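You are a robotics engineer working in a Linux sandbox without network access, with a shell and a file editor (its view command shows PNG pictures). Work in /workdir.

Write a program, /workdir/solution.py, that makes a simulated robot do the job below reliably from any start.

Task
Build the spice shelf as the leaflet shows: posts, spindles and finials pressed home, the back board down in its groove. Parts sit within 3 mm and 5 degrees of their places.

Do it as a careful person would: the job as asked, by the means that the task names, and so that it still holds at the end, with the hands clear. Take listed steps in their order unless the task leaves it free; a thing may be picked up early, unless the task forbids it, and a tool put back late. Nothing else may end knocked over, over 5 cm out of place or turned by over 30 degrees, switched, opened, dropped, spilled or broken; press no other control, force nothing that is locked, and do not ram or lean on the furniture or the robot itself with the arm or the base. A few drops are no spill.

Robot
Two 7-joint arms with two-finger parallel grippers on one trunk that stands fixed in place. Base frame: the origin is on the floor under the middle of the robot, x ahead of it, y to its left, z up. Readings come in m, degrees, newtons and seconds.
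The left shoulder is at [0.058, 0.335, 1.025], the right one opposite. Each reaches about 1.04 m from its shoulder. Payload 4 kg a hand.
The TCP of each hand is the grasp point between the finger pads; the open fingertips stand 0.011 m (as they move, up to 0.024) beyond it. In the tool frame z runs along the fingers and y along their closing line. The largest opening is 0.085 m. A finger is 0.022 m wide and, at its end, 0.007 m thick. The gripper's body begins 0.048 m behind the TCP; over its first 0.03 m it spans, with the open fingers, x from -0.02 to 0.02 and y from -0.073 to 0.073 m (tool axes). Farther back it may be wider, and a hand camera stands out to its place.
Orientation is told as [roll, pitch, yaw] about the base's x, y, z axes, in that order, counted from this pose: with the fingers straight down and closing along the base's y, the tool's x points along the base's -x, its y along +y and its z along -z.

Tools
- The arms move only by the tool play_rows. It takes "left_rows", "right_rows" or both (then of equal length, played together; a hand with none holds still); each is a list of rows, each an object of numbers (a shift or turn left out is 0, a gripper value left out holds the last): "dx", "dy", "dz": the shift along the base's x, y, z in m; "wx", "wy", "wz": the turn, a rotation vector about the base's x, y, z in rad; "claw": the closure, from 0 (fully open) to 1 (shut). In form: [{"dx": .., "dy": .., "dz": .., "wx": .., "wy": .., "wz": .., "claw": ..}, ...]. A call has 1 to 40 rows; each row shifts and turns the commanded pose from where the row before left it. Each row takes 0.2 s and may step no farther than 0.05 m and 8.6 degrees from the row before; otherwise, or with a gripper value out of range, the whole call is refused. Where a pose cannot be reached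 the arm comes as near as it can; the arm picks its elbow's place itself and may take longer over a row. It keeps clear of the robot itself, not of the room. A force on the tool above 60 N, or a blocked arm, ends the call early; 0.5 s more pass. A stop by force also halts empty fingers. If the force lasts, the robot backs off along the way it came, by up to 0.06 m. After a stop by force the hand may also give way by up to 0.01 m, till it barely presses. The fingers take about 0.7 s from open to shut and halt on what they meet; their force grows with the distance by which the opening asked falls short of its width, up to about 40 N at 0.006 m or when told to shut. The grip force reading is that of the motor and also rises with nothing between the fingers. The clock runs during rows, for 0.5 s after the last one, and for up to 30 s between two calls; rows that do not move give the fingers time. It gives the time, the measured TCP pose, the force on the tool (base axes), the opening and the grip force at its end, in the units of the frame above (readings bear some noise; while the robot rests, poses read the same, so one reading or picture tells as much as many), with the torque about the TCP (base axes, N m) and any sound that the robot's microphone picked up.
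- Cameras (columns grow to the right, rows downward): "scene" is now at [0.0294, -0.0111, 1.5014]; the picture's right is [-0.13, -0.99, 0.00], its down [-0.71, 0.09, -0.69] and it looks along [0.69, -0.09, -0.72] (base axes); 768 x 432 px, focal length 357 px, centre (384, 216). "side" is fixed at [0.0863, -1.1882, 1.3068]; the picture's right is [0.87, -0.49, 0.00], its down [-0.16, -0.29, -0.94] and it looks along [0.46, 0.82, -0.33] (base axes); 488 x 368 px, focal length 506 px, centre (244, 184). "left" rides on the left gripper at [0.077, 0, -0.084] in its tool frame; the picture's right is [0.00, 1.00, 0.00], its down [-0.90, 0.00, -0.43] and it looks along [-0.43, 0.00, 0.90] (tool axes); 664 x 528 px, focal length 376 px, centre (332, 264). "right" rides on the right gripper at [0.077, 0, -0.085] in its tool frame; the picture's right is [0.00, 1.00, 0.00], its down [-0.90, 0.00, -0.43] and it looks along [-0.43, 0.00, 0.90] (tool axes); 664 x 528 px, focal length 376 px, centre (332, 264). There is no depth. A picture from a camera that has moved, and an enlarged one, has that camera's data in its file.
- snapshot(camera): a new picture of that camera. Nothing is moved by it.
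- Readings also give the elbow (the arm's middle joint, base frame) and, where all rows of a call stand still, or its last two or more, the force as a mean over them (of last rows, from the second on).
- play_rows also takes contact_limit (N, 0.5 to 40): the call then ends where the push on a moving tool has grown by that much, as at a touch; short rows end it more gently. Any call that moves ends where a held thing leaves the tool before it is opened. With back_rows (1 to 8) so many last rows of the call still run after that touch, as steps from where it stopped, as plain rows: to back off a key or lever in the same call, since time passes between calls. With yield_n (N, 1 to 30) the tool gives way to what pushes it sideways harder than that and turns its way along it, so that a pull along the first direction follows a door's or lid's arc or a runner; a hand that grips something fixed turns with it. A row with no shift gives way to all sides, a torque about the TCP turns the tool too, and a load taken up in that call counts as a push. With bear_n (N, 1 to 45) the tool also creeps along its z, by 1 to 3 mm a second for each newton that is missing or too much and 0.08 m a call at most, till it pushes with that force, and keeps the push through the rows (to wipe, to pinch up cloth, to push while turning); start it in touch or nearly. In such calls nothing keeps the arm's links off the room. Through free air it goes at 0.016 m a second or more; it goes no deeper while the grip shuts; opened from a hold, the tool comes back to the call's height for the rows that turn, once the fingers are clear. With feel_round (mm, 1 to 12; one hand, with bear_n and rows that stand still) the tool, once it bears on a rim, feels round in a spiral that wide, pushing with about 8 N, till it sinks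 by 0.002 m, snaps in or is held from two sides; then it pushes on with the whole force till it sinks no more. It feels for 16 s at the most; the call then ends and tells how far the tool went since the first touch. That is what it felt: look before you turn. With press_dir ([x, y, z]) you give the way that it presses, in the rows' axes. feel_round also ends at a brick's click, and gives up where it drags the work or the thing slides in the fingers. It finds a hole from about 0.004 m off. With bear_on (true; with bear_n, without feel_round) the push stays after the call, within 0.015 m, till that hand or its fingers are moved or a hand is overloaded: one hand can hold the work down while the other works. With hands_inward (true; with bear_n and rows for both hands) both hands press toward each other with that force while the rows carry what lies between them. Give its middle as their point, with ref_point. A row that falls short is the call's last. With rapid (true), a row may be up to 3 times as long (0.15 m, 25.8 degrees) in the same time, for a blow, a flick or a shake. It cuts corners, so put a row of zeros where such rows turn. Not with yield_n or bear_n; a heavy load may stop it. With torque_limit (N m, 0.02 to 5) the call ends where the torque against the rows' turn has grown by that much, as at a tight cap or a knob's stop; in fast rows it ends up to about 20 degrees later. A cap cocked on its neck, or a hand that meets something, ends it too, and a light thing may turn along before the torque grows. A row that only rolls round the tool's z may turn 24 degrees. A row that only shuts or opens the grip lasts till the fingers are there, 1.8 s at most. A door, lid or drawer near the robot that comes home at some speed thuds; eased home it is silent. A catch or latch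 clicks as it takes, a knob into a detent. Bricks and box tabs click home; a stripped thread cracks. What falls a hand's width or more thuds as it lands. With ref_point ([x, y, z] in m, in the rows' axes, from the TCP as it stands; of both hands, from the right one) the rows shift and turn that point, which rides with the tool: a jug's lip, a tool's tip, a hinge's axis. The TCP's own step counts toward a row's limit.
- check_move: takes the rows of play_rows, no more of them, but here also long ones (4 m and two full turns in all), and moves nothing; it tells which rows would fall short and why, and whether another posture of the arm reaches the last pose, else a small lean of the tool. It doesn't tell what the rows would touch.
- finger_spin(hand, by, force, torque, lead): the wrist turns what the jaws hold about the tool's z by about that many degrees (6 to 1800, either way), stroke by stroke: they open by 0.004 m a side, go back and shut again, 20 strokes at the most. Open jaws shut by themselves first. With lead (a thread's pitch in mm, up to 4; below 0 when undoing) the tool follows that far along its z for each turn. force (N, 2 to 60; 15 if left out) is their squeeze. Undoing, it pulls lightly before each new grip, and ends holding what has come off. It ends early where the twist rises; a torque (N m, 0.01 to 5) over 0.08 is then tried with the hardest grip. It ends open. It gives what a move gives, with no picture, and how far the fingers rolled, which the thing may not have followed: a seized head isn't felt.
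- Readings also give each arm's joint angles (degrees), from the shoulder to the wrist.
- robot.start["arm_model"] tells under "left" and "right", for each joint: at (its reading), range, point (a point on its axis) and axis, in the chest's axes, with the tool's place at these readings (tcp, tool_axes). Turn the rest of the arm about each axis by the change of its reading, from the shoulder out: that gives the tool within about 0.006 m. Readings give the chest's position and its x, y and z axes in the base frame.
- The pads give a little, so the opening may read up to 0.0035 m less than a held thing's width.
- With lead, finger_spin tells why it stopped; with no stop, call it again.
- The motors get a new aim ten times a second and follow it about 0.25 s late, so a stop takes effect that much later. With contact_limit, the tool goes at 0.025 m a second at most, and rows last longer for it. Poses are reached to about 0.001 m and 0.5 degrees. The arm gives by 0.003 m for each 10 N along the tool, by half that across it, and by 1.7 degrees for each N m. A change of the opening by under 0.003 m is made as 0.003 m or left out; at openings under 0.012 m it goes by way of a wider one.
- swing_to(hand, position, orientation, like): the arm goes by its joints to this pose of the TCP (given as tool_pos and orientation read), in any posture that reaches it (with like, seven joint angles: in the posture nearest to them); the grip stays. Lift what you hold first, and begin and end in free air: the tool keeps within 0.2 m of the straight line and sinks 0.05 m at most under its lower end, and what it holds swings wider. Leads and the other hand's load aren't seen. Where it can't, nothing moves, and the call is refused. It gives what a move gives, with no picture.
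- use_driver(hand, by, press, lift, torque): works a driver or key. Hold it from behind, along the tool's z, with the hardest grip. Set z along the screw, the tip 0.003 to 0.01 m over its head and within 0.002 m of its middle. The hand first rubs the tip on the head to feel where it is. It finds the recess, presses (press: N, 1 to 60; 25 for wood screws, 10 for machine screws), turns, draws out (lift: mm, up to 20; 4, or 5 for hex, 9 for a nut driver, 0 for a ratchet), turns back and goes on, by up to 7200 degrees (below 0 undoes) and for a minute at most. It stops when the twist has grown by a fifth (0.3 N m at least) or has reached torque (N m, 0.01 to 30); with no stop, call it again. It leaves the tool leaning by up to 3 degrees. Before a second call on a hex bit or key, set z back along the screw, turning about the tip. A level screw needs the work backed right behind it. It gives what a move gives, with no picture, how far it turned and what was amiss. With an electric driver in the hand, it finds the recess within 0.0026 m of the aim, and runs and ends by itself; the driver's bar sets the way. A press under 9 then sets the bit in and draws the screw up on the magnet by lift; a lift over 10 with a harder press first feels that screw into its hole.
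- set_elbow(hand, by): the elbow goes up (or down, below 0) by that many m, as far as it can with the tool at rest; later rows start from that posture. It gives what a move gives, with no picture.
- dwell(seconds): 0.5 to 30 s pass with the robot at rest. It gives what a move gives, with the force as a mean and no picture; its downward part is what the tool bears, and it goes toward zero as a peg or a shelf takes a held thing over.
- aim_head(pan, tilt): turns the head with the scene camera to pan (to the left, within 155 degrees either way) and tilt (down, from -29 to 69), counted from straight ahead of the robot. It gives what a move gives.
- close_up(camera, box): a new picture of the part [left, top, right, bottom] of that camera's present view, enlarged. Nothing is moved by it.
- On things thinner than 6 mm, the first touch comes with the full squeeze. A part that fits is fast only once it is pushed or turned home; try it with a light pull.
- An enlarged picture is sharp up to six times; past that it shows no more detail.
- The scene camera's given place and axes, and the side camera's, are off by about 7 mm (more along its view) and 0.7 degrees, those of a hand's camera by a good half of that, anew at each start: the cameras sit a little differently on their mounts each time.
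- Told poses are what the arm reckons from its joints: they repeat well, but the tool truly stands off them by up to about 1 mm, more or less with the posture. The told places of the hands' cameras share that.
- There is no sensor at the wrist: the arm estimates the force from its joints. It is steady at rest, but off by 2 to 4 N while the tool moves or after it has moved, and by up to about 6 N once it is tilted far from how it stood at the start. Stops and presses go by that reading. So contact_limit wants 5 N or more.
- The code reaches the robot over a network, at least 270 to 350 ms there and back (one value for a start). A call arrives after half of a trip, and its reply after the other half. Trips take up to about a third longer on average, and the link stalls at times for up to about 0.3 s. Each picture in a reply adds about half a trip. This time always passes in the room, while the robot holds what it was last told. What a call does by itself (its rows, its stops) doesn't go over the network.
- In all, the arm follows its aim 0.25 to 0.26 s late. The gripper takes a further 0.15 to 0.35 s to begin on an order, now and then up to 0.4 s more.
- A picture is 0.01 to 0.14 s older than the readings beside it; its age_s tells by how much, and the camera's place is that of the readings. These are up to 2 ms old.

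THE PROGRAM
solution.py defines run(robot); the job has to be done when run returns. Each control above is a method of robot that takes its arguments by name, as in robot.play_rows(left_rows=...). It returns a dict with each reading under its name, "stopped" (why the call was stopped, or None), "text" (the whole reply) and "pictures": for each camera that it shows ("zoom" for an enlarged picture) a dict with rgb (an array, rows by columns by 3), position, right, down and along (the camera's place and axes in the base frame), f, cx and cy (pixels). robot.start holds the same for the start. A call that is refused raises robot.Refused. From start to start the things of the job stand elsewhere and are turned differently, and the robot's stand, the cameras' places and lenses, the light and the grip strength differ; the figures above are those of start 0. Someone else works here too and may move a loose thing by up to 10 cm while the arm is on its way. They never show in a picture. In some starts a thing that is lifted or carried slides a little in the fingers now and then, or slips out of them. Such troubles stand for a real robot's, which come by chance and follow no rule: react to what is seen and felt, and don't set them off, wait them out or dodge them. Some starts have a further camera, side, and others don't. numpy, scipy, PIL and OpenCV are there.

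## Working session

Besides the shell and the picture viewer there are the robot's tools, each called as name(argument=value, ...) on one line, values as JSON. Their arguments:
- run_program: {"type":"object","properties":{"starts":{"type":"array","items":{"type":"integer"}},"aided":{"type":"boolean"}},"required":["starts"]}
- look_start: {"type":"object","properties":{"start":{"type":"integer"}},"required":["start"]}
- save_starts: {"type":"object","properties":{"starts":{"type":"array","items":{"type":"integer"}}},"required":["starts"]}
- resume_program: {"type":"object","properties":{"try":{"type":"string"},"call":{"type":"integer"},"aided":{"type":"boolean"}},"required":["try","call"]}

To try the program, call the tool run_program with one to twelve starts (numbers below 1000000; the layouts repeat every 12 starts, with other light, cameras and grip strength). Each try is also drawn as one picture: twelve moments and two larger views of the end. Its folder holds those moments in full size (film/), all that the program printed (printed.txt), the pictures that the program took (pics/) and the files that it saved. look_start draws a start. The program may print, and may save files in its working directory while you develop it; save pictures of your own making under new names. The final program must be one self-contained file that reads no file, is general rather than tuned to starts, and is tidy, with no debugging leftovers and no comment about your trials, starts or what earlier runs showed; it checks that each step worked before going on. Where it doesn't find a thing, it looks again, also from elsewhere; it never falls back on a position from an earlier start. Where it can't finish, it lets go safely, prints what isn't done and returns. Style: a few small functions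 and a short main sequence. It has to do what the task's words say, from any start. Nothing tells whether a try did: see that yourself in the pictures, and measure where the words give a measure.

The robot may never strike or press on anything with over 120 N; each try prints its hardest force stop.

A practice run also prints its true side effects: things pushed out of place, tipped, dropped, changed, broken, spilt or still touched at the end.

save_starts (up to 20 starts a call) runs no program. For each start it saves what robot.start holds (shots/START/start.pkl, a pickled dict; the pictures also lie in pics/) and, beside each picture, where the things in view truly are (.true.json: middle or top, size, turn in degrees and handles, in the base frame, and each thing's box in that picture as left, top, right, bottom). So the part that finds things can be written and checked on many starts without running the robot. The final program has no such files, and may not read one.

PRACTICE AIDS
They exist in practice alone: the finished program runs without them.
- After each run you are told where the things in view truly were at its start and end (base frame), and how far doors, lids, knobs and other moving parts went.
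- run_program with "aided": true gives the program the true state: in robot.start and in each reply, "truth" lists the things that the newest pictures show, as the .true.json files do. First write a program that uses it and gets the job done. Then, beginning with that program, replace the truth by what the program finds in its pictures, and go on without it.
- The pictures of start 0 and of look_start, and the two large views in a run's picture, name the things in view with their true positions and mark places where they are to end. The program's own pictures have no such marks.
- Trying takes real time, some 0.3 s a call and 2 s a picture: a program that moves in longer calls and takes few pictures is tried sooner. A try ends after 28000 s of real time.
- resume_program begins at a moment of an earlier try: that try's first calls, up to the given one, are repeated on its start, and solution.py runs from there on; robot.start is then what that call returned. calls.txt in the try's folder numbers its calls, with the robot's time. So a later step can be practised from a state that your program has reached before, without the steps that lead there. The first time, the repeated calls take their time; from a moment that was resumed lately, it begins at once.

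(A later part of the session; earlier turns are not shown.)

```bash
cd /workdir; cat src/d_arm.py src/e_plan.py
```

```text
# ---------------------------------------------------------------- one arm

UPPER_ARM, FOREARM, WRIST_TO_TCP = 0.4208, 0.3143, 0.3095
REACH, FULL_REACH, OPEN = 0.727, 0.736, 0.085
CAMERA = frame(np.array([[0, -0.9029, -0.43], [1, 0, 0], [0, -0.43, 0.9029]]), (0.077, 0, -0.0845))
PAD_CORNER = np.array([0.011, 0.0441, -0.0262])
TOOL_DOWN = np.diag([-1.0, 1, -1])


def wrapped(angle):
    return (angle + np.pi) % (2 * np.pi) - np.pi


def fingertip(width):
    return np.interp(width, [0, 0.02, 0.04, 0.06, OPEN], [0.024, 0.0235, 0.0218, 0.0182, 0.011])


def hand_balls(width):
    """Balls (x, y, z, radius) in the tool's frame that take in the hand; the larger ones with room to spare."""
    h, tip = width / 2, fingertip(width)
    half = [(x, y, tip, 0) for x in np.linspace(-0.011, 0.011, 4) for y in (h, h + 0.007)]
    half += [(x, h + 0.0065, tip - z, 0.0065) for x in (-0.0055, 0.0055) for z in (0.011, 0.019, 0.027, 0.035)]
    half += [(0, h + 0.014, tip - 0.05, 0.017), (0, max(0.035, h + 0.012), tip - 0.072, 0.024), (0, 0.035, -0.08, 0.024),
             (0, 0.013, -0.07, 0.022), (0.055, 0.027, -0.152, 0.028)]
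    middle = [(0, 0, -0.105, 0.044), (-0.04, 0, -0.097, 0.03), (0.08, 0, -0.092, 0.03)]
    middle += [(0, 0, -z, 0.055) for z in np.arange(0.15, 0.34, 0.045)]
    return np.r_[half, np.multiply(half, (1, -1, 1, 1)), middle]


def hand_mask(view, tool, width):
    """The pixels of a hand's own picture that its fingers may cover."""
    mask, balls = np.zeros(view.rgb.shape[:2], np.uint8), hand_balls(width)
    balls = balls[(balls[:, 2] > -0.075)]
    points = apply(tool, balls[:, :3])
    for point, uv, radius in zip(points, view.project(points), balls[:, 3]):
        size = view.f * max(radius, 0.002) / np.linalg.norm(point - view.eye)
        cv2.circle(mask, (int(uv[0]), int(uv[1])), int(1.2 * size), 1, -1)
    return mask > 0


def find_pad(views, camera, side):
    """The pixel of the corner at which an open finger's bright metal meets its dark pad."""
    ends = views[0].project(PAD_CORNER * (1, side, 1) + np.array([0.03 * Z, 0 * Z, -0.005 * X]), camera)
    rim = np.concatenate([np.linspace(a, b, 12)[1:-1] for a, b in zip(ends, ends[1:])])
    outward = np.repeat(unit(np.diff(ends, axis=0))[:, ::-1] * (side, -side), 10, 0)
    shifts = grid((-35, -35), (35, 35), 0, 0.4).reshape(-1, 1, 3)[..., :2]
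    light = np.mean([np.log(view.rgb.min(-1) + 20) for view in views], 0)
    rise = views[0].sample(rim + shifts + outward, light) - views[0].sample(rim + shifts - outward, light)
    return ends[1] + shifts[rise.reshape(-1, 2, 10).mean(2).clip(0).prod(1).argmax(), 0]


def sighting(point, R, distance):
    """The tool's pose, with axes R, in which the hand camera looks at a point from that far."""
    camera = frame(R) @ CAMERA
    return frame(R, point - camera[:3, 3] - camera[:3, 2] * distance)


class Arm:
    """Moves one arm and takes its pictures, all in the kit's frame."""

    def __init__(self, robot, side, kit):
        self.robot, self.side, self.kit = robot, side, kit
        self.sign = 1 if side == "left" else -1
        self.reading = robot.start
        self.mount = np.eye(4)
        self.tray_tint = None
        self.heard, self.load, self.hold, self.picked = "", None, None, None
        self.base_shoulder = np.add(robot.start["chest position"], robot.start["arm_model"][side]["point"][1])
        self.base_aim = self.base_pose

    def read(self, name):
        return np.array(self.reading[f"{self.side}_{name}"])

    @property
    def base_pose(self):
        R = Rotation.from_euler("xyz", self.read("orientation"), degrees=True).as_matrix()
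        return frame(R @ TOOL_DOWN, self.read("tool_pos"))

    @property
    def pose(self):
        return inverse(self.kit) @ self.base_pose

    @property
    def aim(self):
        """Where the tool would be with no load on it."""
        return inverse(self.kit) @ self.base_aim

    @property
    def shoulder(self):
        return apply(inverse(self.kit), self.base_shoulder)

    @property
    def force(self):
        return self.read("ft_force") @ self.kit[:3, :3]

    @property
    def width(self):
        return float(self.read("grip_width"))

    @property
    def held(self):
        """The pose of the part in the fingers."""
        return self.pose @ self.hold

    @property
    def snapped(self):
        """Whether a part has been heard to snap home, and not to pop out again."""
        return self.heard.rfind("snap") > self.heard.rfind("pop")

    @property
    def wound(self):
        """Whether the elbow or the wrist has turned far toward a stop."""
        return (abs(self.read("joint angles")[2::2]) > (75, 100, 150)).any()

    @property
    def balls(self):
        """Balls that take in the hand and what it holds."""
        points = apply(self.hold, self.load.kind.points) if self.load else np.zeros((0, 3))
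        return np.r_[hand_balls(self.width), np.pad(points, ((0, 0), (0, 1)))]

    @property
    def rest(self):
        """A pose out to the side, clear of the other arm's way."""
        return inverse(self.kit) @ frame(leaning(35 * self.sign, 0), (0.39, 0.58 * self.sign, SHELF_HEIGHT + 0.3))

    @property
    def outstretched(self):
        """A pose high over the table with the wrist nearly straight, so that it can turn over on the spot."""
        return inverse(self.kit) @ frame(leaning(0, 55), (0.68, 0.35 * self.sign, SHELF_HEIGHT + 0.42))

    def bearing(self, point):
        return azimuth_of(point - self.shoulder)

    def strain(self, poses, reach=REACH):
        """How awkward each pose is for the arm; infinite where it is out of reach."""
        x, z = poses[..., :3, 0], poses[..., :3, 2]
        wrist = poses[..., :3, 3] - WRIST_TO_TCP * z - self.shoulder
        far = np.linalg.norm(wrist, axis=-1)
        ahead = wrist / far[..., None]
        across = unit(np.cross(Z, ahead))
        bend = np.clip((far ** 2 + FOREARM ** 2 - UPPER_ARM ** 2) / (2 * far * FOREARM), -1, 1)[..., None]
        forearm = ahead * bend - np.cross(ahead, across) * np.sqrt(1 - bend ** 2)
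        pitch = (forearm * z).sum(-1)
        neutral = -across + ((across * z).sum(-1) / (1.001 + pitch))[..., None] * (forearm + z)
        roll = abs(np.degrees(np.arctan2((x * neutral).sum(-1), (poses[..., :3, 1] * neutral).sum(-1))))
        cost = (np.maximum(far - 0.69, 0) / 0.03) ** 2 + (np.maximum(0.42 - far, 0) / 0.1) ** 2 + (roll / 130) ** 4
        return np.where((far < reach) & (far > 0.3) & (pitch > -0.25) & (roll < 150), cost, np.inf)

    def within_reach(self, T):
        """The pose, drawn level toward the shoulder as far as the arm's length calls for."""
        reach = T[:3, 3] - WRIST_TO_TCP * T[:3, 2] - self.shoulder
        most = np.sqrt(max(REACH ** 2 - reach[2] ** 2, 0.01))
        return shifted(T, reach * (1, 1, 0) * min(most / np.hypot(*reach[:2]) - 1, 0))

    def roll_of(self, T):
        """The tool's lean, and its turn from the camera pointing away from the shoulder."""
        axis = np.cross(-Z, T[:3, 2])
        lean = axis * np.arccos(np.clip(-T[2, 2], -1, 1)) / max(np.linalg.norm(axis), 1e-9)
        camera, out = turn(-lean) @ T[:3, 0], T[:3, 3] - WRIST_TO_TCP * T[:3, 2] - self.shoulder
        bearing = np.arctan2(out[1], out[0])
        return lean, bearing + wrapped(np.arctan2(camera[1], camera[0]) - bearing)

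    def line(self, start, end, speed):
        """Poses 0.2 s apart from start to end; the wrist never rolls past its stop."""
        (lean0, yaw0), (lean1, yaw1) = self.roll_of(start), self.roll_of(end)
        if np.linalg.norm(rotvec(start[:3, :3].T @ end[:3, :3])) < 0.6:
            yaw1 = yaw0 + wrapped(yaw1 - yaw0)
        shift = end[:3, 3] - start[:3, 3]
        angle = np.linalg.norm(lean1 - lean0) + abs(yaw1 - yaw0)
        steps = int(np.ceil(max(np.linalg.norm(shift) / (0.2 * speed), angle / 0.14, 1e-6)))
        return [frame(turn(lean0 + s * (lean1 - lean0)) @ leaning(np.degrees(yaw0 + s * (yaw1 - yaw0)), 0),
                      start[:3, 3] + s * shift) for s in np.arange(1, steps + 1) / steps]

    def call(self, rows, **options):
        self.reading = self.robot.play_rows(**{f"{self.side}_rows": rows}, **options)
        self.heard += self.reading["text"]
        if self.load and (self.width < 0.004 or "left the tool" in self.reading["text"]):
            show(self, '    play DROPPED') #dev
            self.load, self.base_aim = None, self.base_pose
            raise Dropped("a part slipped out of the fingers")

    def play(self, poses, loaded=False, **options):
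        """Follows the poses; False if the robot stopped on the way. Unless the tool ends loaded,
        the next move is reckoned from where it came to rest."""
        for first in range(0, len(poses), 40):
            path = [self.base_aim] + [self.kit @ T for T in poses[first:first + 40]]
            steps = (np.r_[b[:3, 3] - a[:3, 3], rotvec(b[:3, :3] @ a[:3, :3].T)] for a, b in zip(path, path[1:]))
            self.call([dict(zip(("dx", "dy", "dz", "wx", "wy", "wz"), step.tolist())) for step in steps], **options)
            self.base_aim = path[-1]
            if self.reading["stopped"]:
                break
        show(self, '    play') #dev
        if self.reading["stopped"] or not loaded:
            self.base_aim = self.base_pose
        return not self.reading["stopped"]

    def move(self, *targets, speed=0.15, **options):
        poses = [self.aim]
        for target in targets:
            poses += self.line(poses[-1], target, speed)
        return self.play(poses[1:] + poses[-1:] * 2, **options)

    def probe(self, shift, force):
        """Goes straight on till the push has grown by a force; True if it came to that."""
        start, along = self.aim, unit(shift)
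        if self.move(shifted(start, shift), loaded=True, contact_limit=force):
            return False
        self.base_aim = self.kit @ shifted(start, along * ((self.pose - start)[:3, 3] @ along))
        return True

    def feel(self, force, radius):
        """Bears down and feels round for a hole; True if it found one."""
        self.call([{}] * 10, bear_n=force, feel_round=radius, press_dir=[0, 0, -1])
        self.base_aim = self.base_pose
        show(self, '    feel') #dev
        return self.snapped or "it sank" in self.reading["text"]

    def push(self, force, floor):
        """Presses down bit by bit, giving way to side loads, till a snap is heard, or the push has
        grown by a force, or the tool is down at a height; then eases off. True if it snapped."""
        free = self.force
        for _ in range(20):
            load = self.force - free
            print('      push', load.round(1), mm(self.pose[:3, 3] - (0, 0, floor)), mm(self.aim[:3, 3] - self.pose[:3, 3])) #dev
            if self.snapped or load[2] > force or self.pose[2, 3] < floor:
                break
            self.play([shifted(self.aim, 0.0003 * load * (1, 1, 0) - 0.003 * Z)] * 3, loaded=True)
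        self.play([self.pose] * 3)
        return self.snapped

    def pull(self, shift, force):
        """Draws the load upward bit by bit, on a straight line however the arm gives; False if it sticks."""
        start, free = self.pose[:3, 3], self.force
        for _ in range(20):
            done = (self.pose[2, 3] - start[2]) / shift[2]
            astray = self.pose[:3, 3] - start - done * shift
            print('      pull', (self.force - free).round(1), round(done, 2), mm(astray), mm(self.aim[:3, 3] - self.pose[:3, 3]), round(self.width * 1e3, 1), self.read('joint angles')[3]) #dev
            if done >= 1 or (free - self.force)[2] > force:
                break
            self.play([shifted(self.aim, 0.004 * unit(shift) - astray)] * 3, loaded=True)
        self.play([self.pose] * 3)
        return done >= 1

    def rise(self):
        self.move(self.within_reach(withdrawn(self.pose, 0.07)), speed=0.1)

    def grip(self, width):
        self.call([{"claw": float(np.clip(1 - width / OPEN, 0, 1))}])
        show(self, '    grip') #dev

    def swing(self, target):
        """Goes to a pose in free air by the joints, and ends with the elbow up."""
        T = self.kit @ target
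        like = [-self.sign * float(azimuth_of(T[:3, 3] - self.base_shoulder)), 20, 0, 85, 0, 75, 0]
        angles = Rotation.from_matrix(T[:3, :3] @ TOOL_DOWN).as_euler("xyz", degrees=True)
        self.reading = self.robot.swing_to(hand=self.side, position=T[:3, 3].tolist(),
                                           orientation=angles.tolist(), like=like)
        self.base_aim = self.base_pose
        show(self, '    swing') #dev

    def look(self):
        reply = self.robot.snapshot(camera=self.side)
        view = View(reply["pictures"][self.side])
        view.told[:3, 3] = self.read("tool_pos") + view.told[:3, :3] @ CAMERA[:3, :3].T @ CAMERA[:3, 3]
        view.pose = inverse(self.kit) @ view.told @ self.mount
        view.hidden, view.tray_tint = hand_mask(view, self.pose, self.width), self.tray_tint
        record(self, view, reply) #dev
        return view

    def adjust(self, sightings, pads=()):
        """Fits the kit's pose and the camera's mount to the holes and the pads that some pictures show.
        Gives the misfit that is left."""
        def poses(v):
            return self.kit @ frame(turn(v[3] * Z), v[:3]), frame(turn(v[7:]), v[4:7])

        def misses(v):
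            kit, mount = poses(v)
            pixels = [view.project(holes, inverse(kit) @ view.told @ mount) - uv for view, holes, uv in sightings]
            pixels += [2 * (view.project([corner], CAMERA @ mount) - uv) for view, corner, uv in pads]
            return np.r_[np.concatenate(pixels).ravel() / 0.4, v[4:7] / 0.004, v[7:] / 0.005]

        fit = least_squares(misses, np.zeros(10), x_scale=1e-3, loss="soft_l1")
        self.kit, self.mount = poses(fit.x)
        print('  adjust', [len(s[1]) for s in sightings], self.kit[:3, 3], np.degrees(rotvec(self.kit[:3, :3]))[2].round(2), mm(self.mount[:3, 3]), np.percentile(abs(fit.fun), 80).round(2), 'CAL' if pads else '') #dev
        return np.percentile(abs(fit.fun), 80)

# ---------------------------------------------------------------- room, holds and ways

def room(poses, balls, parts, fixtures=FIXTURES):
    """For each pose, how near the balls that it carries come to the parts and the fixtures."""
    points = (balls[:, :3] @ poses[:, :3, :3].transpose(0, 2, 1) + poses[:, None, :3, 3]).astype(np.float32)
    least = np.full(len(poses), 0.05)
    for pose, boxes in [(np.eye(4), np.insert(fixtures, 4, -0.3, axis=1))] + [(p.pose, p.kind.boxes) for p in parts]:
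        local = np.moveaxis(apply(inverse(pose).astype(np.float32), points), -1, 0)
        for box in boxes.astype(np.float32).reshape(-1, 3, 2):
            out = [np.maximum(low - axis, axis - high) for axis, (low, high) in zip(local, box)]
            distance = np.sqrt(sum(np.maximum(o, 0) ** 2 for o in out)) + np.minimum(np.max(out, 0), 0)
            least = np.minimum(least, (distance - balls[:, 3]).min(1))
    return least


def apart(part, others):
    return room(part.pose[None], part.kind.core, others, FIXTURES[:0])[0]


class Holds:
    """Ways to hold a part: the tool's poses in the part's frame with a cost for each, the width
    of the grip and the opening before it. spins are the turns that leave the part as it was;
    slant is how steep the fingers' closing line may be."""

    def __init__(self, rated, width, opening, spins=(0,), reach=REACH, lift=0.05, slant=0.27):
        self.poses, self.costs = np.array([pose for pose, _ in rated]), np.array([cost for _, cost in rated])
        self.width, self.opening, self.reach, self.lift, self.slant = width, opening, reach, lift, slant
        self.spins = np.array([frame(turn(spin * Z)) for spin in np.radians(spins)])


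def pinch(point, along, closing, width, aside, inset):
    """The tool's pose that has a point on its pads, aside of their middle and inset from their tips."""
    R = np.stack([np.cross(closing, along), closing, along], 1)
    return frame(R, point - R @ (aside, 0, fingertip(width) - inset))


PAD_SPOTS = [(0, 0.012), (0, 0.008), (0, 0.005), (0.003, 0.008), (-0.003, 0.008),
             (0.005, 0.0055), (-0.005, 0.0055), (0.007, 0.0035), (-0.007, 0.0035)]


def side_holds(kind):
    width, rated = 2 * kind.radius, []
    for angle, flip, (rank, grip), (aside, inset) in itertools.product(
            np.radians(np.arange(0, 151, 10)), (1, -1), enumerate(kind.grips), PAD_SPOTS):
        along = -np.sin(angle) * X - np.cos(angle) * Z
        rated.append((pinch(grip * Z, along, flip * Y, width, aside, inset), 0.3 * rank + (0.006 / inset) ** 2))
    return Holds(rated, width, width + 0.011, range(0, 360, 10))


def end_holds(kind):
    """Grips on both ends of a part; a finial is round enough to be gripped aslant, too."""
    rated = [(pinch(kind.length / 2 * Z, X, np.cos(angle) * Z + np.sin(angle) * Y, kind.length, aside, inset),
              1.5 + (0.006 / inset) ** 2)
             for angle in np.radians(np.arange(0, 360, 180 if kind.pin else 20)) for aside, inset in PAD_SPOTS]
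    return Holds(rated, kind.length, min(kind.length + 0.011, OPEN), range(0, 360, 10))


def top_holds(kind):
    """The shut fingers' ends on the top of a part."""
    rated = [(pinch(kind.length * Z, -np.sin(angle) * X - np.cos(angle) * Z, Y, 0, 0, 0), (angle / 0.1) ** 2)
             for angle in np.radians([0, 5, 10, 15])]
    return Holds(rated, 0, 0, range(0, 360, 10))


def shove_holds(kind, toward):
    """The shut fingers behind a lying part, their ends a little under its axis, or on top of it to roll it."""
    rated, sideways = [], not toward[2]
    edge = kind.length / 2 * Z - toward * (0, kind.radius, kind.length / 2)
    for roll, lean, aside in itertools.product(range(0, 360, 30), (0, 10, -10, 25, -25, 40, -40), (0, 1, -1)):
        R = turn(np.radians(roll) * X) @ turn(np.radians(lean) * Y) @ np.stack([-Z, Y, X], 1)
        tips = [edge + 0.003 * X - (0.002 + 0.011 * abs(toward @ R[:, :2]).sum()) * toward]
        if abs(toward @ R[:, 0]) > 0.9 and sideways:
            tips += [kind.centre * Z + (0.005 - kind.radius) * X + ahead * toward for ahead in (-0.005, 0, 0.005)]
        offset = aside * np.cross(X, toward) * (0.22 * kind.length if sideways else 0.004)
        rated += [(frame(R, tip + offset - R[:, 2] * fingertip(0)), 0.3 * rank + abs(aside) + abs(np.sin(np.radians(2 * roll))))
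                  for rank, tip in enumerate(tips)]
    return Holds(rated, 0, 0)


def strip_grips(points, width, inset):
    """Grips across the rail or the back board, with the hand leaning along it."""
    return [(pinch(point, np.sin(angle) * Y - np.cos(angle) * Z, flip * X, width, 0, inset), (point[1] / 0.02) ** 2)
            for point in points for angle in np.radians(np.arange(-50, 51, 5)) for flip in (1, -1)]


def rail_holds(roll, spare, insets):
    """Grips with the fingers rolled about the rail's length; aslant, they take it by two of its edges."""
    rolled, middle = np.radians(roll) * Y, RAIL.centre * Z
    width = abs(turn(rolled)[0]) @ (0.02, 0, RAIL_THICKNESS)
    rated = [(pivoted(pose, rolled, middle), cost + 300 * (0.009 - inset) + abs(np.sin(2 * rolled[1])))
             for inset in insets if inset > 0 or roll % 90 == 0
             for pose, cost in strip_grips(middle + np.outer([0, -0.02, 0.02, -0.04, 0.04], Y), width, inset)]
    return Holds(rated, width, width + spare, slant=0.8)


RAIL_HOLDS = rail_holds(0, 0.014, (0.009, 0.005))
BOARD_HOLDS = Holds(strip_grips([np.array([0, y, 0.079]) for y in np.linspace(-0.04, 0.04, 9)], 0.008, 0.013),
                    0.008, 0.036, reach=FULL_REACH, lift=0)


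def best_spins(arm, pose, holds, parts, wanted=True):
    """For each hold on a part at a pose, the cost of the easiest pose of the tool, and that pose."""
    tools = pose @ holds.spins[None] @ holds.poses[:, None]
    down, slant = -tools[..., 2, 2], abs(tools[..., 2, 1])
    costs = np.full(down.shape, np.inf)
    open_to = (down > 0.45) & (slant < holds.slant) & np.reshape(wanted, (-1, 1))
    raised = tools[open_to] + np.pad(holds.lift * Z[:, None], ((0, 1), (3, 0)))
    costs[open_to] = np.maximum(arm.strain(tools[open_to], holds.reach), arm.strain(raised, holds.reach))
    costs += 1.5 * (1 - down) + 1.8 * (slant / holds.slant) ** 2
    open_to = np.isfinite(costs)
    if open_to.any():
        closed = hand_balls(holds.width)
        gap = room(tools[open_to], np.r_[hand_balls(holds.opening), closed[closed[:, 3] == 0]], parts)
        costs[open_to] += np.where(gap > 0.001, 0.0015 / np.maximum(gap, 0.001), np.inf)
    return costs.min(1), tools[np.arange(len(tools)), costs.argmin(1)]


class Plan:
    """The cheapest way for an arm to take a part to one of some goals; each goal has a cost of its own."""

    def __init__(self, arm, part, holds, goals, others):
        self.arm, self.part, self.holds, self.start, self.cost = arm, part, holds, part.pose, np.inf
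        picking, picks = best_spins(arm, part.pose, holds, others)
        for goal, extra in goals if np.isfinite(picking).any() else []:
            placing, places = best_spins(arm, goal, holds, others, np.isfinite(picking))
            costs = holds.costs + picking + placing + extra
            if costs.min() < self.cost:
                self.cost, self.goal = costs.min(), goal
                self.pick, self.place = picks[costs.argmin()], places[costs.argmin()]

    def picking(self):
        """The tool's pose on the part as it has last been seen; None if that has moved off."""
        part = self.part
        shift = part.middle - part.kind.middle(self.start)
        print('  shift', mm(shift)) #dev
        if np.linalg.norm(shift) > 0.005 or part.pose[:3, 2] @ self.start[:3, 2] < 0.98:
            return None
        if isinstance(part.kind, Turned) and part.pose[2, 2] > 0.9:
            return shifted(self.pick, shift)
        return part.pose @ inverse(self.start) @ self.pick

    def placing(self):
        """The tool's pose that has the held part at its goal."""
        spun = self.place @ inverse(self.pick) @ self.start
        return frame(spun[:3, :3], self.goal[:3, 3]) @ inverse(self.arm.hold)


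def cheapest(plans):
    plan = min(plans, key=lambda plan: plan.cost, default=None)
    return plan if plan and np.isfinite(plan.cost) else None


def way(arm, target, parts):
    """The lowest way to a target that keeps clear of things: straight up, across, straight down."""
    start, balls = arm.pose, arm.balls
    for height in min(start[2, 3], target[2, 3]) + np.arange(0, 0.3, 0.01):
        up, over = (shifted(T, Z * max(height - T[2, 3], 0)) for T in (start, target))
        if room(np.array([arm.within_reach(T) for T in [up] + arm.line(up, over, 0.05)]), balls, parts).min() > 0.012:
            break
    upright, across = (0.07, 0.07) if arm.load else (0.1, 0.18)
    poses = arm.line(start, up, upright) + arm.line(up, over, across) + arm.line(over, target, upright)
    return [arm.within_reach(T) for T in poses]
```

```bash
cd /workdir; cat src/f_bench.py
```

```text
# ---------------------------------------------------------------- the bench

LOOKOUTS = [np.array([x, y, TRAY]) for x, y in ((-0.01, -0.3), (-0.19, -0.2), (-0.19, 0.1), (-0.01, 0), (-0.01, 0.3),
                                                  (-0.19, 0.38), (-0.12, -0.48), (0.1, -0.2), (0.1, 0.2))]


class Bench:
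    """The arms, and what is known of the parts."""

    def __init__(self, robot):
        kit = find_kit(robot)
        self.arms, self.busy = [Arm(robot, side, kit) for side in ("left", "right")], None
        self.lost_at, self.chance = LOOKOUTS[0], np.random.default_rng(0)
        self.rail, self.board = Part(RAIL, frame(p=RAIL_REST)), Part(BOARD, frame(p=BOARD_REST))
        self.parts = [self.rail, self.board] + [Part(SPINDLE, SPINDLE.standing(p)) for p in SPINDLE_RESTS]

    def prepare(self):
        for arm in self.arms:
            arm.swing(arm.rest)
        self.arms = [arm for arm in self.arms if np.linalg.norm(arm.shoulder[:2]) < 0.88]
        for arm in self.arms:
            self.use(arm)
            if not any(self.calibrate(arm, y) for y in (0.03, 0.07, -0.01)):
                raise Unfinished("the shelf's holes can't be made out")
        for kind in (POST, FINIAL):
            self.search(kind)
        for p in self.parts[9:]: print('FOUND', p.kind.name, mm(p.kind.middle(p.pose)), p.pose[:3,2].round(2)) #dev

    def others(self, part):
        return [other for other in self.parts if other is not part]

    def loose(self, kind):
        return [part for part in self.parts if part.kind is kind and not part.built]

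    def use(self, arm):
        """Sends the other arm aside, and unwinds this one if need be."""
        if self.busy not in (None, arm):
            self.travel(self.busy, self.busy.rest)
        self.busy = arm
        if arm and arm.wound:
            print('  unwind', arm.read('joint angles').round()) #dev
            self.travel(arm, arm.outstretched)
            with contextlib.suppress(arm.robot.Refused):
                arm.swing(arm.outstretched)
            print('  unwound', arm.read('joint angles').round()) #dev

    def travel(self, arm, target):
        for _ in range(2):
            poses = way(arm, target, self.others(arm.load))
            if arm.play(poses + poses[-1:] * 2):
                return
            arm.rise()
        raise Unfinished("something is in the arm's way")

    def viewpoint(self, arm, point, distance, side):
        """The cost and the pose of the best look at a point: straight down, or aslant from a side (1 or -1)."""
        angles = ((50, 42), side * np.array([70, 50, 90, 30])) if side else ((25, 32, 40, 48), (0, -30, 30, -60, 60))
        poses = np.array([sighting(point, leaning(arm.bearing(point) + swing, tilt), distance)
                          for tilt, swing in itertools.product(*angles)])
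        costs = arm.strain(poses) + 0.1 * np.arange(len(poses))
        costs[room(poses, hand_balls(OPEN), self.parts) < 0.012] = np.inf
        return costs.min(), poses[costs.argmin()]

    def look_down(self, point, distance=0.3, side=0):
        """A picture from over a point, or None if neither hand gets there."""
        costs = [self.viewpoint(arm, point, distance, side)[0] + 1.5 * (arm is not self.busy)
                 + 3 * np.linalg.norm(point - arm.shoulder) for arm in self.arms]
        if not np.isfinite(min(costs)):
            return None
        arm = self.arms[int(np.argmin(costs))]
        self.use(arm)
        self.travel(arm, self.viewpoint(arm, point, distance, side)[1])
        if arm.width < 0.08:
            arm.grip(OPEN)
        return self.register(arm.look())

    def calibrate(self, arm, aside):
        """Finds the kit and the camera's mount exactly, from the shelf's holes seen from three sides."""
        point, sightings, arm.mount = np.array([-0.045, aside * arm.sign, 0]), [], np.eye(4)
        for swing, tilt, distance in ((0, 22, 0.27), (75, 25, 0.21), (-75, 25, 0.21)):
            self.travel(arm, sighting(point, leaning(arm.bearing(point) + swing, tilt), distance))
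            view = arm.look()
            if not sightings:
                holes, doubt = np.r_[HOLES, RAIL_HOLES + RAIL_REST], np.array([0.06, 0.036, 0.03])
                arm.kit = arm.kit @ match_holes([view], holes, -doubt, doubt + 0.001 * Z, 4)
                view.pose = inverse(arm.kit) @ view.told
                tray = grid((-0.095, -0.15), (-0.07, 0.15), TRAY, 0.003)
                arm.tray_tint = np.median(view.sample(view.project(tray), tints(view.rgb))[view.shows(tray)], 0)
            sightings.append((view, *find_holes(view, HOLES, HOLE_RADII, 0.014)))
            if len(sightings[-1][1]) < 3:
                return False
            arm.adjust(sightings)
        views, camera = [view for view, _, _ in sightings], CAMERA @ shifted(arm.mount, -Z * arm.mount[2, 3])
        pads = [(view, PAD_CORNER * (1, side, 1), find_pad(views, camera, side)) for side in (1, -1)]
        miss = arm.adjust(sightings, pads)
        for other in self.arms[self.arms.index(arm) + 1:]:
            other.kit = arm.kit
        return miss < 2.5

    def follow(self, motion, view):
        """Takes account of the kit having slid on the table."""
        motion = frame(turn(rotvec(motion[:3, :3]) * Z), motion[:3, 3] * (1, 1, 0))
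        print('  follow', mm(motion[:2, 3]), np.degrees(rotvec(motion[:3, :3]))[2].round(2)) #dev
        view.pose = inverse(motion) @ view.pose
        for arm in self.arms:
            arm.kit = arm.kit @ motion

    def register(self, view):
        """Follows the kit by the open holes of the shelf, or by those of the rail once that is on.
        Till then it follows the rail, too. Gives the picture back."""
        rail = self.rail
        holes, radii = (apply(rail.pose, RAIL_HOLES), RAIL_RADII) if rail.built else (HOLES, HOLE_RADII)
        filled = [part.pose[1, 3] for part in self.parts if part.built and (part.kind is POST or not rail.built)]
        free = np.array([all(abs(y - other) > 0.01 for other in filled) for y in HOLE_Y])
        for search in (0.01, 0.018):
            seen, pixels = find_holes(view, holes[free], radii[free], search)
            print('  holes', len(seen)) #dev
            if len(seen):
                self.follow(fit_holes(view, seen, pixels, [0.003, 0.003, 0.0007, 0, 0, 0.003]), view)
                break
        if not rail.built:
            rail.pose = locate_rail(view, rail.pose)
        return view

    def evidence(self, view, kind, sought=None):
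        evidence = Evidence(view, kind)
        for part in self.others(sought):
            if part.kind in (kind, RAIL) or part.built:
                evidence.blank(part)
        return evidence

    def missing(self, kind):
        return sum(part.kind is kind for part in self.parts) < kind.count

    def search(self, kind, closely=False):
        """Looks over the bench, beginning where a part was last lost, till all of a kind are accounted for."""
        for point in [self.lost_at] + sorted(LOOKOUTS, key=lambda point: np.linalg.norm(point - self.lost_at)):
            view = self.missing(kind) and self.look_down(point)
            if view and closely:
                hints = detect(self.evidence(view, kind))
                print('  likely', mm([h.middle for h in hints]).round().astype(int).tolist()) #dev
                for hint in hints:
                    self.survey(kind, hint.middle, [hint])
                if point is self.lost_at:
                    self.survey(kind, point)
            elif view:
                for each in filter(self.missing, (POST, SPINDLE, FINIAL)):
                    self.parts += detect(self.evidence(view, each))
                    for p in self.loose(each): truth_of(self.busy, p) #dev

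    def survey(self, kind, point, hints=()):
        """Looks at a place from three sides for a missing part, however it lies or leans there."""
        views = [self.look_down(point * (1, 1, 0), 0.25, side) for side in (1, 0, -1) if self.missing(kind)]
        evidences = [self.evidence(view, kind) for view in views if view]
        if len(evidences) > 1:
            pose = triangulate(evidences, point, 0.06, hints)
            print('  SURVEY', _n[0], len(evidences), mm(kind.middle(pose)).round(), pose[:3, 2].round(2), np.mean([e.quality(pose) for e in evidences], 0).round(2), round(MARGIN, 3)) #dev
            if (mean_quality(evidences, pose) > (0.45, 0.2)).all():
                self.parts.append(Part(kind, pose))
                truth_of(self.busy, self.parts[-1]) #dev

    def find_rail(self):
        views = [self.look_down(x * X, 0.28) for x in (-0.08, -0.2, 0.02)]
        self.rail.pose = fallen_rail([self.evidence(view, RAIL, self.rail) for view in views if view])
        print('  RAIL', _n[0], mm(self.rail.middle), np.degrees(rotvec(self.rail.pose[:3, :3])).round(), [(mm(apply(inverse(self.busy.kit), t['centre'])).round(), t['tilt']) for t in self.busy.truth if 'rail' in t['name']]) #dev

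    def forget(self, part, near):
        self.parts.remove(part)
        self.lost_at = near * (1, 1, 0)

    def locate(self, part, view):
        """Updates a part's pose from a picture; False if that doesn't show it there."""
        evidence = self.evidence(view, part.kind, part)
        if found := evidence.accepts(pose := evidence.refine(part.pose)):
            part.pose = pose
        truth_of(self.busy, part, found) #dev
        return found

    def staging(self, part, seat):
        """Free places on the tray where a part can be laid, each with the cost of building it in from there."""
        kind, others = part.kind, self.others(part)
        spots = np.array([frame(p=p) for p in grid((-0.1, -0.37), (0.11, 0.38), TRAY, 0.01).reshape(-1, 3)])
        ring = np.array([np.r_[r * heading(a) + 0.008 * Z, 0] for a in range(0, 360, 15) for r in (0.01, 0.02, 0.03, 0.04)])
        free = spots[room(spots, ring, others) > 0.0065][:, :3, 3]
        goals = []
        for arm in self.arms:
            spot = min(free, key=lambda p: abs(np.linalg.norm(p - arm.shoulder) - 0.65) + 0.3 * abs(p[1] - part.pose[1, 3]))
            for swing in range(-90, 91, 30):
                laid = Part(kind, kind.lying(spot, arm.bearing(spot) + 180 + swing))
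                if laid.level:
                    goals.append((laid.pose, Plan(arm, laid, side_holds(kind), [(seat, 0)], others).cost))
        return [goal for goal in goals if np.isfinite(goal[1])]

    def direct(self, part, holds, seat):
        return cheapest(Plan(arm, part, holds, [(seat, 0.5 * (arm is not self.busy))], self.others(part))
                        for arm in self.arms)

    def plan(self, part, seat):
        """How to build a part in, or else how to lay it on the tray so that this can be done."""
        plan = self.direct(part, side_holds(part.kind), seat)
        if plan and plan.cost < 8 and part.level:
            return plan
        goals = [(pose, cost + 1) for pose, cost in self.staging(part, seat)]
        plans = [Plan(arm, part, holds(part.kind), goals, self.others(part))
                 for arm in self.arms for holds in (side_holds, end_holds)]
        return cheapest(plans + [plan] * bool(plan and part.level)) or plan

    def plan_shove(self, part):
        """How to push a part that is hemmed in to where it can be gripped; failing that, anywhere but into another."""
        kind, others, plans = part.kind, self.others(part), []
        for toward, distance in itertools.product((Y, -Y, Z, -Z), (0.006, 0.012, 0.025)):
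            goal = shifted(part.pose, unit(part.pose[:3, :3] @ toward * (1, 1, 0)) * distance)
            costs = [30 - 200 * distance + 10 * self.chance.random()]
            if room(goal[None], kind.core, others) > -0.002:
                costs += [best_spins(arm, goal, holds(kind), others)[0].min() + 4 * self.chance.random()
                          for arm in self.arms for holds in (side_holds, end_holds)]
            if apart(Part(kind, goal), others) > -0.001:
                plans += [Plan(arm, part, shove_holds(kind, toward), [(goal, min(costs))], others) for arm in self.arms]
        return cheapest(plans)

    def plan_rail(self, places):
        """How to lay the rail at the first free one of some places, as nearly flat as can be."""
        others = self.others(self.rail)
        free = [x for x in places if apart(Part(RAIL, resting(RAIL, frame(p=x * X))), others) > 0.002]
        goals = [(resting(RAIL, frame(turn(roll * Y), x * X - turn(roll * Y)[:, 2] * RAIL.centre)), 8 * roll ** 2)
                 for x in free[:1] for roll in np.radians([0, 20, -20, 40, -40, 55, -55, 70, -70])]
        return cheapest(Plan(arm, self.rail, rail_holds(roll, 0.006, (0.009, 0.005, 0.002, -0.002)), goals, others)
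                        for arm in self.arms for roll in range(-120, 121, 15))

    def approach(self, plan):
        """Brings the hand over a part and gives a picture from there."""
        showplan(plan) #dev
        self.use(plan.arm)
        plan.arm.grip(plan.holds.opening)
        self.travel(plan.arm, withdrawn(plan.pick, 0.05))
        return plan.arm.look()
```

```bash
cd /workdir; cat src/g_steps.py src/h_main.py src/dev.py inject.py
```

```text
# ---------------------------------------------------------------- taking and leaving

def close_in(bench, plan):
    """Brings the hand over a part and sees just where that is, from above if need be; False if it has moved off."""
    part, view = plan.part, bench.approach(plan)
    found = bench.locate(part, bench.register(view) if part.built else view)
    if not found and (view := bench.look_down(part.middle, 0.24)):
        found = bench.locate(part, view) and plan.picking() is not None and bench.approach(plan)
    if found and plan.picking() is not None:
        return True
    bench.forget(part, part.middle)
    return False


def descend(plan):
    """Brings the fingers down to a part; False if it has moved off or something is in their way."""
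    arm, tool = plan.arm, plan.picking()
    return (tool is not None and arm.move(arm.within_reach(withdrawn(tool, 0.03)), speed=0.1)
            and arm.move(tool, loaded=plan.holds.width == 0, contact_limit=10))


def take(plan, slack=0.003):
    """Grips a part; False if it isn't in the fingers."""
    arm, part = plan.arm, plan.part
    if descend(plan):
        arm.grip(0)
        if abs(arm.width - plan.holds.width) < slack:
            planned, seen = inverse(plan.pick) @ plan.start, inverse(arm.pose) @ part.pose
            arm.load, arm.picked = part, arm.pose
            arm.hold = shifted(planned, (part.kind.middle(seen) - part.kind.middle(planned)) * (1, 0, 1))
            print('  took', round(arm.width * 1e3, 1), mm(arm.hold[:3, 3])) #dev
            return True
    arm.grip(plan.holds.opening)
    arm.rise()
    return False


def let_go(arm):
    arm.load = None
    arm.grip(min(arm.width + 0.012, OPEN))
    arm.rise()


def lay(bench, arm, tool):
    """Sets the held part down with the tool at a pose."""
    bench.travel(arm, shifted(tool, 0.025 * Z))
    arm.move(tool, contact_limit=6)
    let_go(arm)


def put_back(bench, arm):
    lay(bench, arm, arm.picked)


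def shove(bench, plan):
    """Pushes a part along with the shut fingers; on top of it they roll it, which takes twice the way."""
    arm = plan.arm
    if descend(plan):
        stroke = (plan.place - plan.pick)[:3, 3] * (2 if (arm.pose - arm.aim)[2, 3] > 0.002 else 1)
        print('  stroke', mm(stroke), mm((arm.pose - arm.aim)[:3, 3])) #dev
        arm.move(arm.within_reach(shifted(arm.aim, stroke + 0.003 * unit(stroke))), contact_limit=8)
    arm.rise()
    bench.forget(plan.part, plan.goal[:3, 3])


def move_rail(bench, *places):
    """Lays the rail at one of some distances from the shelf, if it can be gripped, and sees where it has come to lie."""
    if plan := bench.plan_rail(places):
        bench.register(bench.approach(plan))
        try:
            if take(plan, slack=0.0105):
                lay(bench, plan.arm, plan.placing())
        except Dropped:
            let_go(plan.arm)
    bench.find_rail()


def leave_built(plan):
    plan.part.built, plan.part.pose = True, plan.goal
    let_go(plan.arm)


# ---------------------------------------------------------------- posts, spindles and finials

def overlook(bench, plan):
    """A pose over a part's place, as far back as it takes for the camera to see that past the fingers."""
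    tool = plan.placing()
    for back in np.arange(0.015, 0.09, 0.005):
        pose = shifted(tool, 0.025 * Z - back * unit(tool[:3, 0] * (1, 1, 0)))
        seen = apply(inverse(pose @ CAMERA), plan.goal[:3, 3] + plan.part.kind.pin * Z)
        if seen[1] < -0.1 * seen[2]:
            break
    while room(plan.arm.within_reach(pose)[None], plan.arm.balls, bench.others(plan.part)) < 0.012:
        pose = shifted(pose, 0.005 * Z)
    return pose


def enter(bench, plan, radius):
    """Brings the held part into its hole or onto its pin, feeling round if need be; True if it is there."""
    arm = plan.arm
    arm.look() #dev
    bench.travel(arm, overlook(bench, plan))
    bench.register(arm.look())
    note(arm) #dev
    tool, arm.heard = plan.placing(), ""
    bench.travel(arm, shifted(tool, 0.017 * Z))
    arm.move(shifted(tool, -0.008 * Z), contact_limit=7)
    print('  touch', mm(arm.pose[:3, 3] - tool[:3, 3])) #dev

    def inside():
        return arm.snapped or arm.pose[2, 3] < tool[2, 3] + 0.004

    if not inside():
        arm.push(7, tool[2, 3] + 0.004)
    return inside() or arm.feel(10, radius) or inside()


def tamp(bench, part):
    """Presses a part home from above with the shut fingers, if it is seen in its place; True if it is home."""
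    seat, plan = part.pose, bench.direct(part, top_holds(part.kind), part.pose)
    if plan is None:
        raise Unfinished(f"a {part.kind.name} can't be pressed home")
    if not close_in(bench, plan):
        return False
    arm, top = plan.arm, plan.pick[2, 3]
    arm.move(shifted(plan.pick, 0.012 * Z), speed=0.07)
    arm.heard = ""
    arm.move(shifted(plan.pick, -0.006 * Z), contact_limit=7)
    print('  tamp', mm(arm.pose[:3, 3] - plan.pick[:3, 3])) #dev
    part.pose, home = seat, arm.push(35, top - 0.003) or abs(arm.pose[2, 3] - top) < 0.002
    print('  tamped', mm(arm.pose[:3, 3] - plan.pick[:3, 3]), arm.snapped) #dev
    arm.rise()
    if not home:
        bench.forget(part, part.middle)
    return home


def press(bench, plan):
    """Presses the held part home, and from above if it slides in the fingers; True if it is home."""
    inside = any(enter(bench, plan, radius) for radius in (4, 8))
    snapped = plan.arm.push(30 if inside else 20, plan.placing()[2, 3] - 0.0025)
    print('  pressed', mm((plan.arm.pose - plan.placing())[:3, 3]), snapped) #dev
    if not (inside or snapped):
        put_back(bench, plan.arm)
        bench.forget(plan.part, plan.part.middle)
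        return False
    leave_built(plan)
    return snapped or tamp(bench, plan.part)


def options(bench, parts, seat):
    """Plans for loose parts, the plainest first: to grip one, to do so with the rail moved aside, to free one."""
    yield from (bench.plan(part, seat) for part in parts)
    if not bench.rail.built and apart(bench.rail, parts) < 0.03:
        move_rail(bench, *((-0.18, -0.172, -0.124) if bench.rail.middle[0] > -0.15 else (-0.11, -0.1)))
        yield from (bench.plan(part, seat) for part in parts)
    yield from map(bench.plan_shove, parts)


def choose(bench, kind, seat):
    """The plan for a loose part of a kind: one that is in the seat's way, else the nearest, the front row first."""
    bench.search(kind, closely=kind is not FINIAL)
    bench.search(kind)
    parts = sorted(bench.loose(kind), key=lambda part: abs(part.middle[1] - seat[1, 3]) + part.middle[0] / 2)
    parts = [part for part in parts if apart(Part(kind, seat), [part]) < 0.002] or parts
    if plan := next(filter(None, options(bench, parts, seat)), None):
        return plan
    raise Unfinished(f"no {kind.name} can be {'gripped' if parts else 'found'}")


def fit_turned(bench, kind, point):
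    """Finds a post, spindle or finial and presses it home at a point."""
    seat = kind.standing(point)
    for _ in range(20):
        plan = choose(bench, kind, seat)
        try:
            if not close_in(bench, plan):
                continue
            if plan.holds.width == 0:
                shove(bench, plan)
            elif not take(plan):
                bench.forget(plan.part, plan.part.middle)
            elif plan.goal is not seat:
                lay(bench, plan.arm, plan.placing())
                plan.part.pose = plan.goal
            elif press(bench, plan):
                return
        except Dropped:
            bench.forget(plan.part, plan.arm.pose[:3, 3])
            let_go(plan.arm)
    raise Unfinished(f"a {kind.name} won't go in")


# ---------------------------------------------------------------- the rail

def seat_rail(bench, plan):
    """Takes the rail and lowers it over the pins; True if it has come down on the shoulders."""
    arm = plan.arm
    bench.use(arm)
    view = bench.look_down(np.array([-0.02, 0, 0.03]), 0.25)
    bench.follow(Evidence(view, SPINDLE_ROW).refine(np.eye(4)), view)
    bench.register(bench.approach(plan))
    if not take(plan):
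        return False
    tool = plan.placing()
    bench.travel(arm, shifted(tool, 0.035 * Z))
    arm.look() #dev
    note(arm) #dev
    arm.move(shifted(tool, 0.027 * Z), speed=0.05)
    arm.heard = ""
    arm.move(shifted(tool, -0.01 * Z), contact_limit=7)
    print('  touch', mm(arm.pose[:3, 3] - tool[:3, 3])) #dev
    if arm.pose[2, 3] > tool[2, 3] + 0.004:
        arm.feel(10, 3)
    arm.push(15, tool[2, 3] - 0.003)
    print('  pressed', mm(arm.pose[:3, 3] - tool[:3, 3]), arm.snapped) #dev
    if arm.pose[2, 3] > tool[2, 3] + 0.002:
        put_back(bench, arm)
        return False
    leave_built(plan)
    return True


def fit_rail(bench):
    """Puts the rail on; if it has fallen askew or into a corner, it is first laid on its rests again."""
    rail = bench.rail
    for _ in range(8):
        plan = rail.level and bench.direct(rail, RAIL_HOLDS, frame(p=RAIL_HOME))
        if not plan:
            move_rail(bench, -0.108, -0.118, -0.1)
            continue
        try:
            if seat_rail(bench, plan):
                return
        except Dropped:
            let_go(plan.arm)
        bench.find_rail()
    raise Unfinished("the rail won't go on")


# ---------------------------------------------------------------- the back board

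FREE_LEAN = np.radians(4.25)


def take_board(bench):
    """Lifts the back board out of its slot. Where it stands at the end of the arms' reach, it is
    leaned toward the robot as little as will do."""
    board = bench.board
    evidence = Evidence(bench.look_down(np.array([0.03, 0, 0.03])), BOARD)
    places = (evidence.refine(frame(p=p)) for p in (BOARD_REST, BOARD_HOME, 0.02 * X, 0.078 * X + TRAY * Z))
    if (standing := next(filter(evidence.accepts, places), None)) is None:
        raise Unfinished("the back board isn't seen standing")
    print('  board', mm(standing[:3, 3]), np.degrees(rotvec(standing[:3, :3])).round(2)) #dev
    for lean in np.radians([0, 3] + list(np.arange(5, 11, 0.25))):
        free = pivoted(standing, -min(lean, FREE_LEAN) * Y, standing[:3, 3] + 0.01 * Z)
        board.pose = pivoted(free, -max(lean - FREE_LEAN, 0) * Y, apply(free, 0.075 * Z))
        if plan := bench.direct(board, BOARD_HOLDS, frame(p=BOARD_HOME)):
            break
    else:
        raise Unfinished("the back board is out of reach")
    print('  lean', np.degrees(lean)) #dev
    bench.approach(plan)
    if take(plan):
        if plan.arm.pull(0.026 * free[:3, 2], 12):
            return plan
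        let_go(plan.arm)
    board.pose = standing
    return None


def slot_board(bench, arm):
    """Feels the held board into the groove, one corner first; True if it went down all the way."""
    flat = frame(p=(0.02, 0, 0)) @ inverse(arm.hold)
    bench.travel(arm, shifted(flat, 0.015 * Z))
    arm.probe(-0.03 * Z, 10)
    print('  flat', mm(arm.pose[:3, 3] - flat[:3, 3])) #dev
    arm.hold = inverse(arm.pose) @ shifted(arm.held, -Z * arm.held[2, 3])
    corner = np.array([0.0335, 0.165, 0])

    def tipped(shift, lean, pitch):
        pose = pivoted(frame(p=BOARD_HOME * (1, 1, 0)), np.radians([-pitch, -lean, 0]), corner)
        return shifted(pose, shift) @ inverse(arm.hold)

    arm.move(shifted(arm.pose, 0.012 * Z), tipped((0.003, -0.012, 0.008), 6, 2.5), speed=0.05)
    arm.look() #dev
    note(arm) #dev
    arm.move(tipped((0.003, -0.012, -0.003), 6, 2.5), tipped((-0.004, -0.012, -0.0035), 6, 2.5),
             tipped((-0.002, -0.012, -0.004), 6, 2.5), speed=0.01, loaded=True)
    arm.probe(0.027 * Y, 7)
    dy = (arm.aim - tipped((0, 0, 0), 6, 2.5))[1, 3]
    print('  wall', mm(dy)) #dev
    arm.look() #dev
    arm.move(*(tipped((-0.002, dy + 0.001, -0.004), 6, pitch) for pitch in np.linspace(2.5, 0, 8)),
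             *(tipped((0, dy, -0.004), lean, 0) for lean in (4, 2, 0)), speed=0.01, loaded=True)
    arm.probe(-0.02 * Z, 12)
    print('  depth', mm(arm.held[:3, 3]), np.degrees(rotvec(arm.held[:3, :3])).round(2)) #dev
    arm.look() #dev
    return arm.held[2, 3] < 0.002 - GROOVE_DEPTH and abs(arm.held[1, 3]) < 0.005


def fit_board(bench):
    for _ in range(4):
        try:
            if plan := take_board(bench):
                if not any(slot_board(bench, plan.arm) for _ in range(3)):
                    break
                return leave_built(plan)
        except Dropped:
            let_go(bench.busy)
    raise Unfinished("the back board won't go into its groove")



# ---------------------------------------------------------------- the job

STEPS = ([("the corner posts", fit_turned, POST, hole) for hole in POST.sockets]
         + [("the spindles", fit_turned, SPINDLE, hole) for hole in HOLES[1:8]]
         + [("the rail", fit_rail)]
         + [("the finials", fit_turned, FINIAL, pin) for pin in FINIAL.sockets]
         + [("the back board", fit_board)])


def clear_hands(bench):
    """Sets down whatever is still held, and takes the hands away."""
    arm = bench.busy
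    if arm and arm.load is bench.board:
        arm.probe(-0.15 * Z, 6)
        let_go(arm)
    elif arm and arm.load:
        put_back(bench, arm)
    bench.use(None)


def run(robot):
    bench, steps = None, list(STEPS)
    try:
        bench = Bench(robot)
        bench.prepare()
        while steps:
            _, step, *arguments = steps[0]
            step(bench, *arguments)
            steps.pop(0)
        print("The shelf is built.")
    except (Unfinished, Dropped, robot.Refused) as trouble:
        print(f"Stopped: {trouble}. Not done: {', '.join(dict.fromkeys(step[0] for step in steps))}.")
    if bench:
        with contextlib.suppress(Unfinished, Dropped, robot.Refused):
            clear_hands(bench)


import sys, os, pickle, time
np.set_printoptions(precision=4,suppress=True,linewidth=170)
_run='runs' in os.getcwd()
_out=open('log.txt','w') if _run else sys.stdout
def print(*a,**k):
    __import__('builtins').print(*a,**k,file=_out,flush=True)
def mm(v): return np.round(np.array(v)*1000,1)
def show(a,tag=''):
    r=a.reading
    extra=[l for l in r['text'].split('\n') if not l.startswith(('left_','right_','chest','head','clock','left joints','right joints'))]
    print(tag,a.side[0],'t',r['clock'],'p',mm(a.pose[:3,3]),'off',mm(a.pose[:3,3]-a.aim[:3,3]),np.degrees(rotvec(a.pose[:3,:3]@a.aim[:3,:3].T)).round(1),'F',a.force.round(1),'w',round(a.width*1000,1),'q',a.read('joint angles').round().astype(int),*extra)
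_n=[0]
def record(a,v,reply):
    _n[0]+=1
    d=dict(v.__dict__);d['rgb']=d['rgb'].astype(np.uint8)
    T=a.truth=reply.get('truth') or []
    os.makedirs('v',exist_ok=True);pickle.dump((d,a.side,a.kit,a.mount,a.pose,a.width,T),open('v/%03d.pkl'%_n[0],'wb'))
    near=[t for t in T if any(k in t['name'] for k in('post','finial','spindle','rail','back')) and np.linalg.norm(np.array(t['centre'])-a.base_pose[:3,3])<.07]
    print('    view',_n[0],*['| %s %s tilt %s'%(t['name'].split()[-1],mm(apply(inverse(a.kit),t['centre'])).round().astype(int),t['tilt']) for t in near])
def desc(T):
    z=T[:3,2];x=T[:3,0];return 'p%s tilt %.0f az %.0f cam az %.0f z %.1f'%(mm(T[:3,3]).round().astype(int),np.degrees(np.arccos(np.clip(-z[2],-1,1))),np.degrees(np.arctan2(z[1],z[0])),np.degrees(np.arctan2(x[1],x[0])),x[2])
def showplan(p):
    k=p.part.kind
    print('PLAN',k.name,p.arm.side,'direct' if p.goal[2,2]>.9 else 'DRAG' if p.holds.width==0 else 'relay','w%.0f'%(p.holds.width*1e3),'cost %.1f'%p.cost,'part',mm(p.part.middle).round(),p.part.pose[:3,2].round(2),'\n   pick',desc(p.pick),'| place',desc(p.place),'| hold',mm((inverse(p.pick)@p.part.pose)[:3,3]))
def note(a):
    pickle.dump(dict(hold=a.hold,kind=a.load.kind.name),open('v/%03d.note'%_n[0],'wb'))
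    k=a.load.kind;c=apply(a.kit@a.held,Z*np.ptp(k.solids[...,2])/2)
    t=min((t for t in a.truth if k.name in t['name']),key=lambda t:np.linalg.norm(c-t['centre']),default=None)
    if t: print('  inhand',_n[0],mm((t['centre']-c)@a.base_pose[:3,:3]).round().astype(int),'tilt',t['tilt'])
def truth_of(a,p,found=None):
    k=p.kind;c=apply(p.pose,Z*k.length/2)
    T=[t for t in getattr(a,'truth',[]) if k.name in t['name']]
    if not T: return
    t=min(T,key=lambda t:np.linalg.norm(apply(inverse(a.kit),t['centre'])-c));e=c-apply(inverse(a.kit),t['centre'])
    dt=np.degrees(np.arccos(np.clip(p.pose[2,2],-1,1)))-t['tilt']
    if found is False or abs(e).max()>.0025 or abs(dt)>8: print('  SEEN',_n[0],k.name,found,mm(c).round(),'err',mm(e).round(),round(dt))

# practice only: lets go of carried parts at random, to exercise the recovery
_rng=np.random.default_rng(None)
_N=[0,0];_MAX=[2,2]
_travel=Bench.travel
def _drop(arm,poses,k):
    path=[arm.base_aim]+[arm.kit@T for T in poses[:k]][:38]
    rows=[dict(zip(("dx","dy","dz","wx","wy","wz"),np.r_[b[:3,3]-a[:3,3],rotvec(b[:3,:3]@a[:3,:3].T)].tolist())) for a,b in zip(path,path[1:])]
    rows[max(0,len(rows)-3)]['claw']=float(max(0,1-(arm.width+.02)/OPEN))
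    kind=arm.load.kind.name
    arm.reading=arm.robot.play_rows(**{arm.side+'_rows':rows+[{},{}]});arm.base_aim=arm.base_pose
    print('INJECT',kind,mm(arm.held[:3,3]).round(),k,len(poses))
    arm.grip(0)
def _travel2(self,arm,target):
    if arm.load and np.linalg.norm((target-arm.pose)[:3,3])>.04 and np.linalg.norm((arm.picked-arm.pose)[:3,3])<.005:
        poses=way(arm,target,self.others(arm.load));kind=arm.load.kind
        if kind is RAIL and _N[1]<_MAX[1] and sum(p.built for p in self.parts)==9:
            _N[1]+=1;_drop(arm,poses,len(poses)+int(_rng.integers(-2,4)))
        elif isinstance(kind,Turned) and _N[0]<_MAX[0] and _rng.random()<.36:
            _N[0]+=1;_drop(arm,poses,int(_rng.integers(5,min(len(poses),28)+3)))
    _travel(self,arm,target)
Bench.travel=_travel2
def run(robot):
    bench=Bench(robot);bench.prepare()
    for name,step,*a in STEPS[:-1]:
        try: step(bench,*a)
        except (Unfinished,Dropped,robot.Refused) as e:
            print('\nRESULT fail',name,e)
            if bench.busy.load: let_go(bench.busy)
            if a: a[0].count-=bench.missing(a[0])
    bench.use(None)
```

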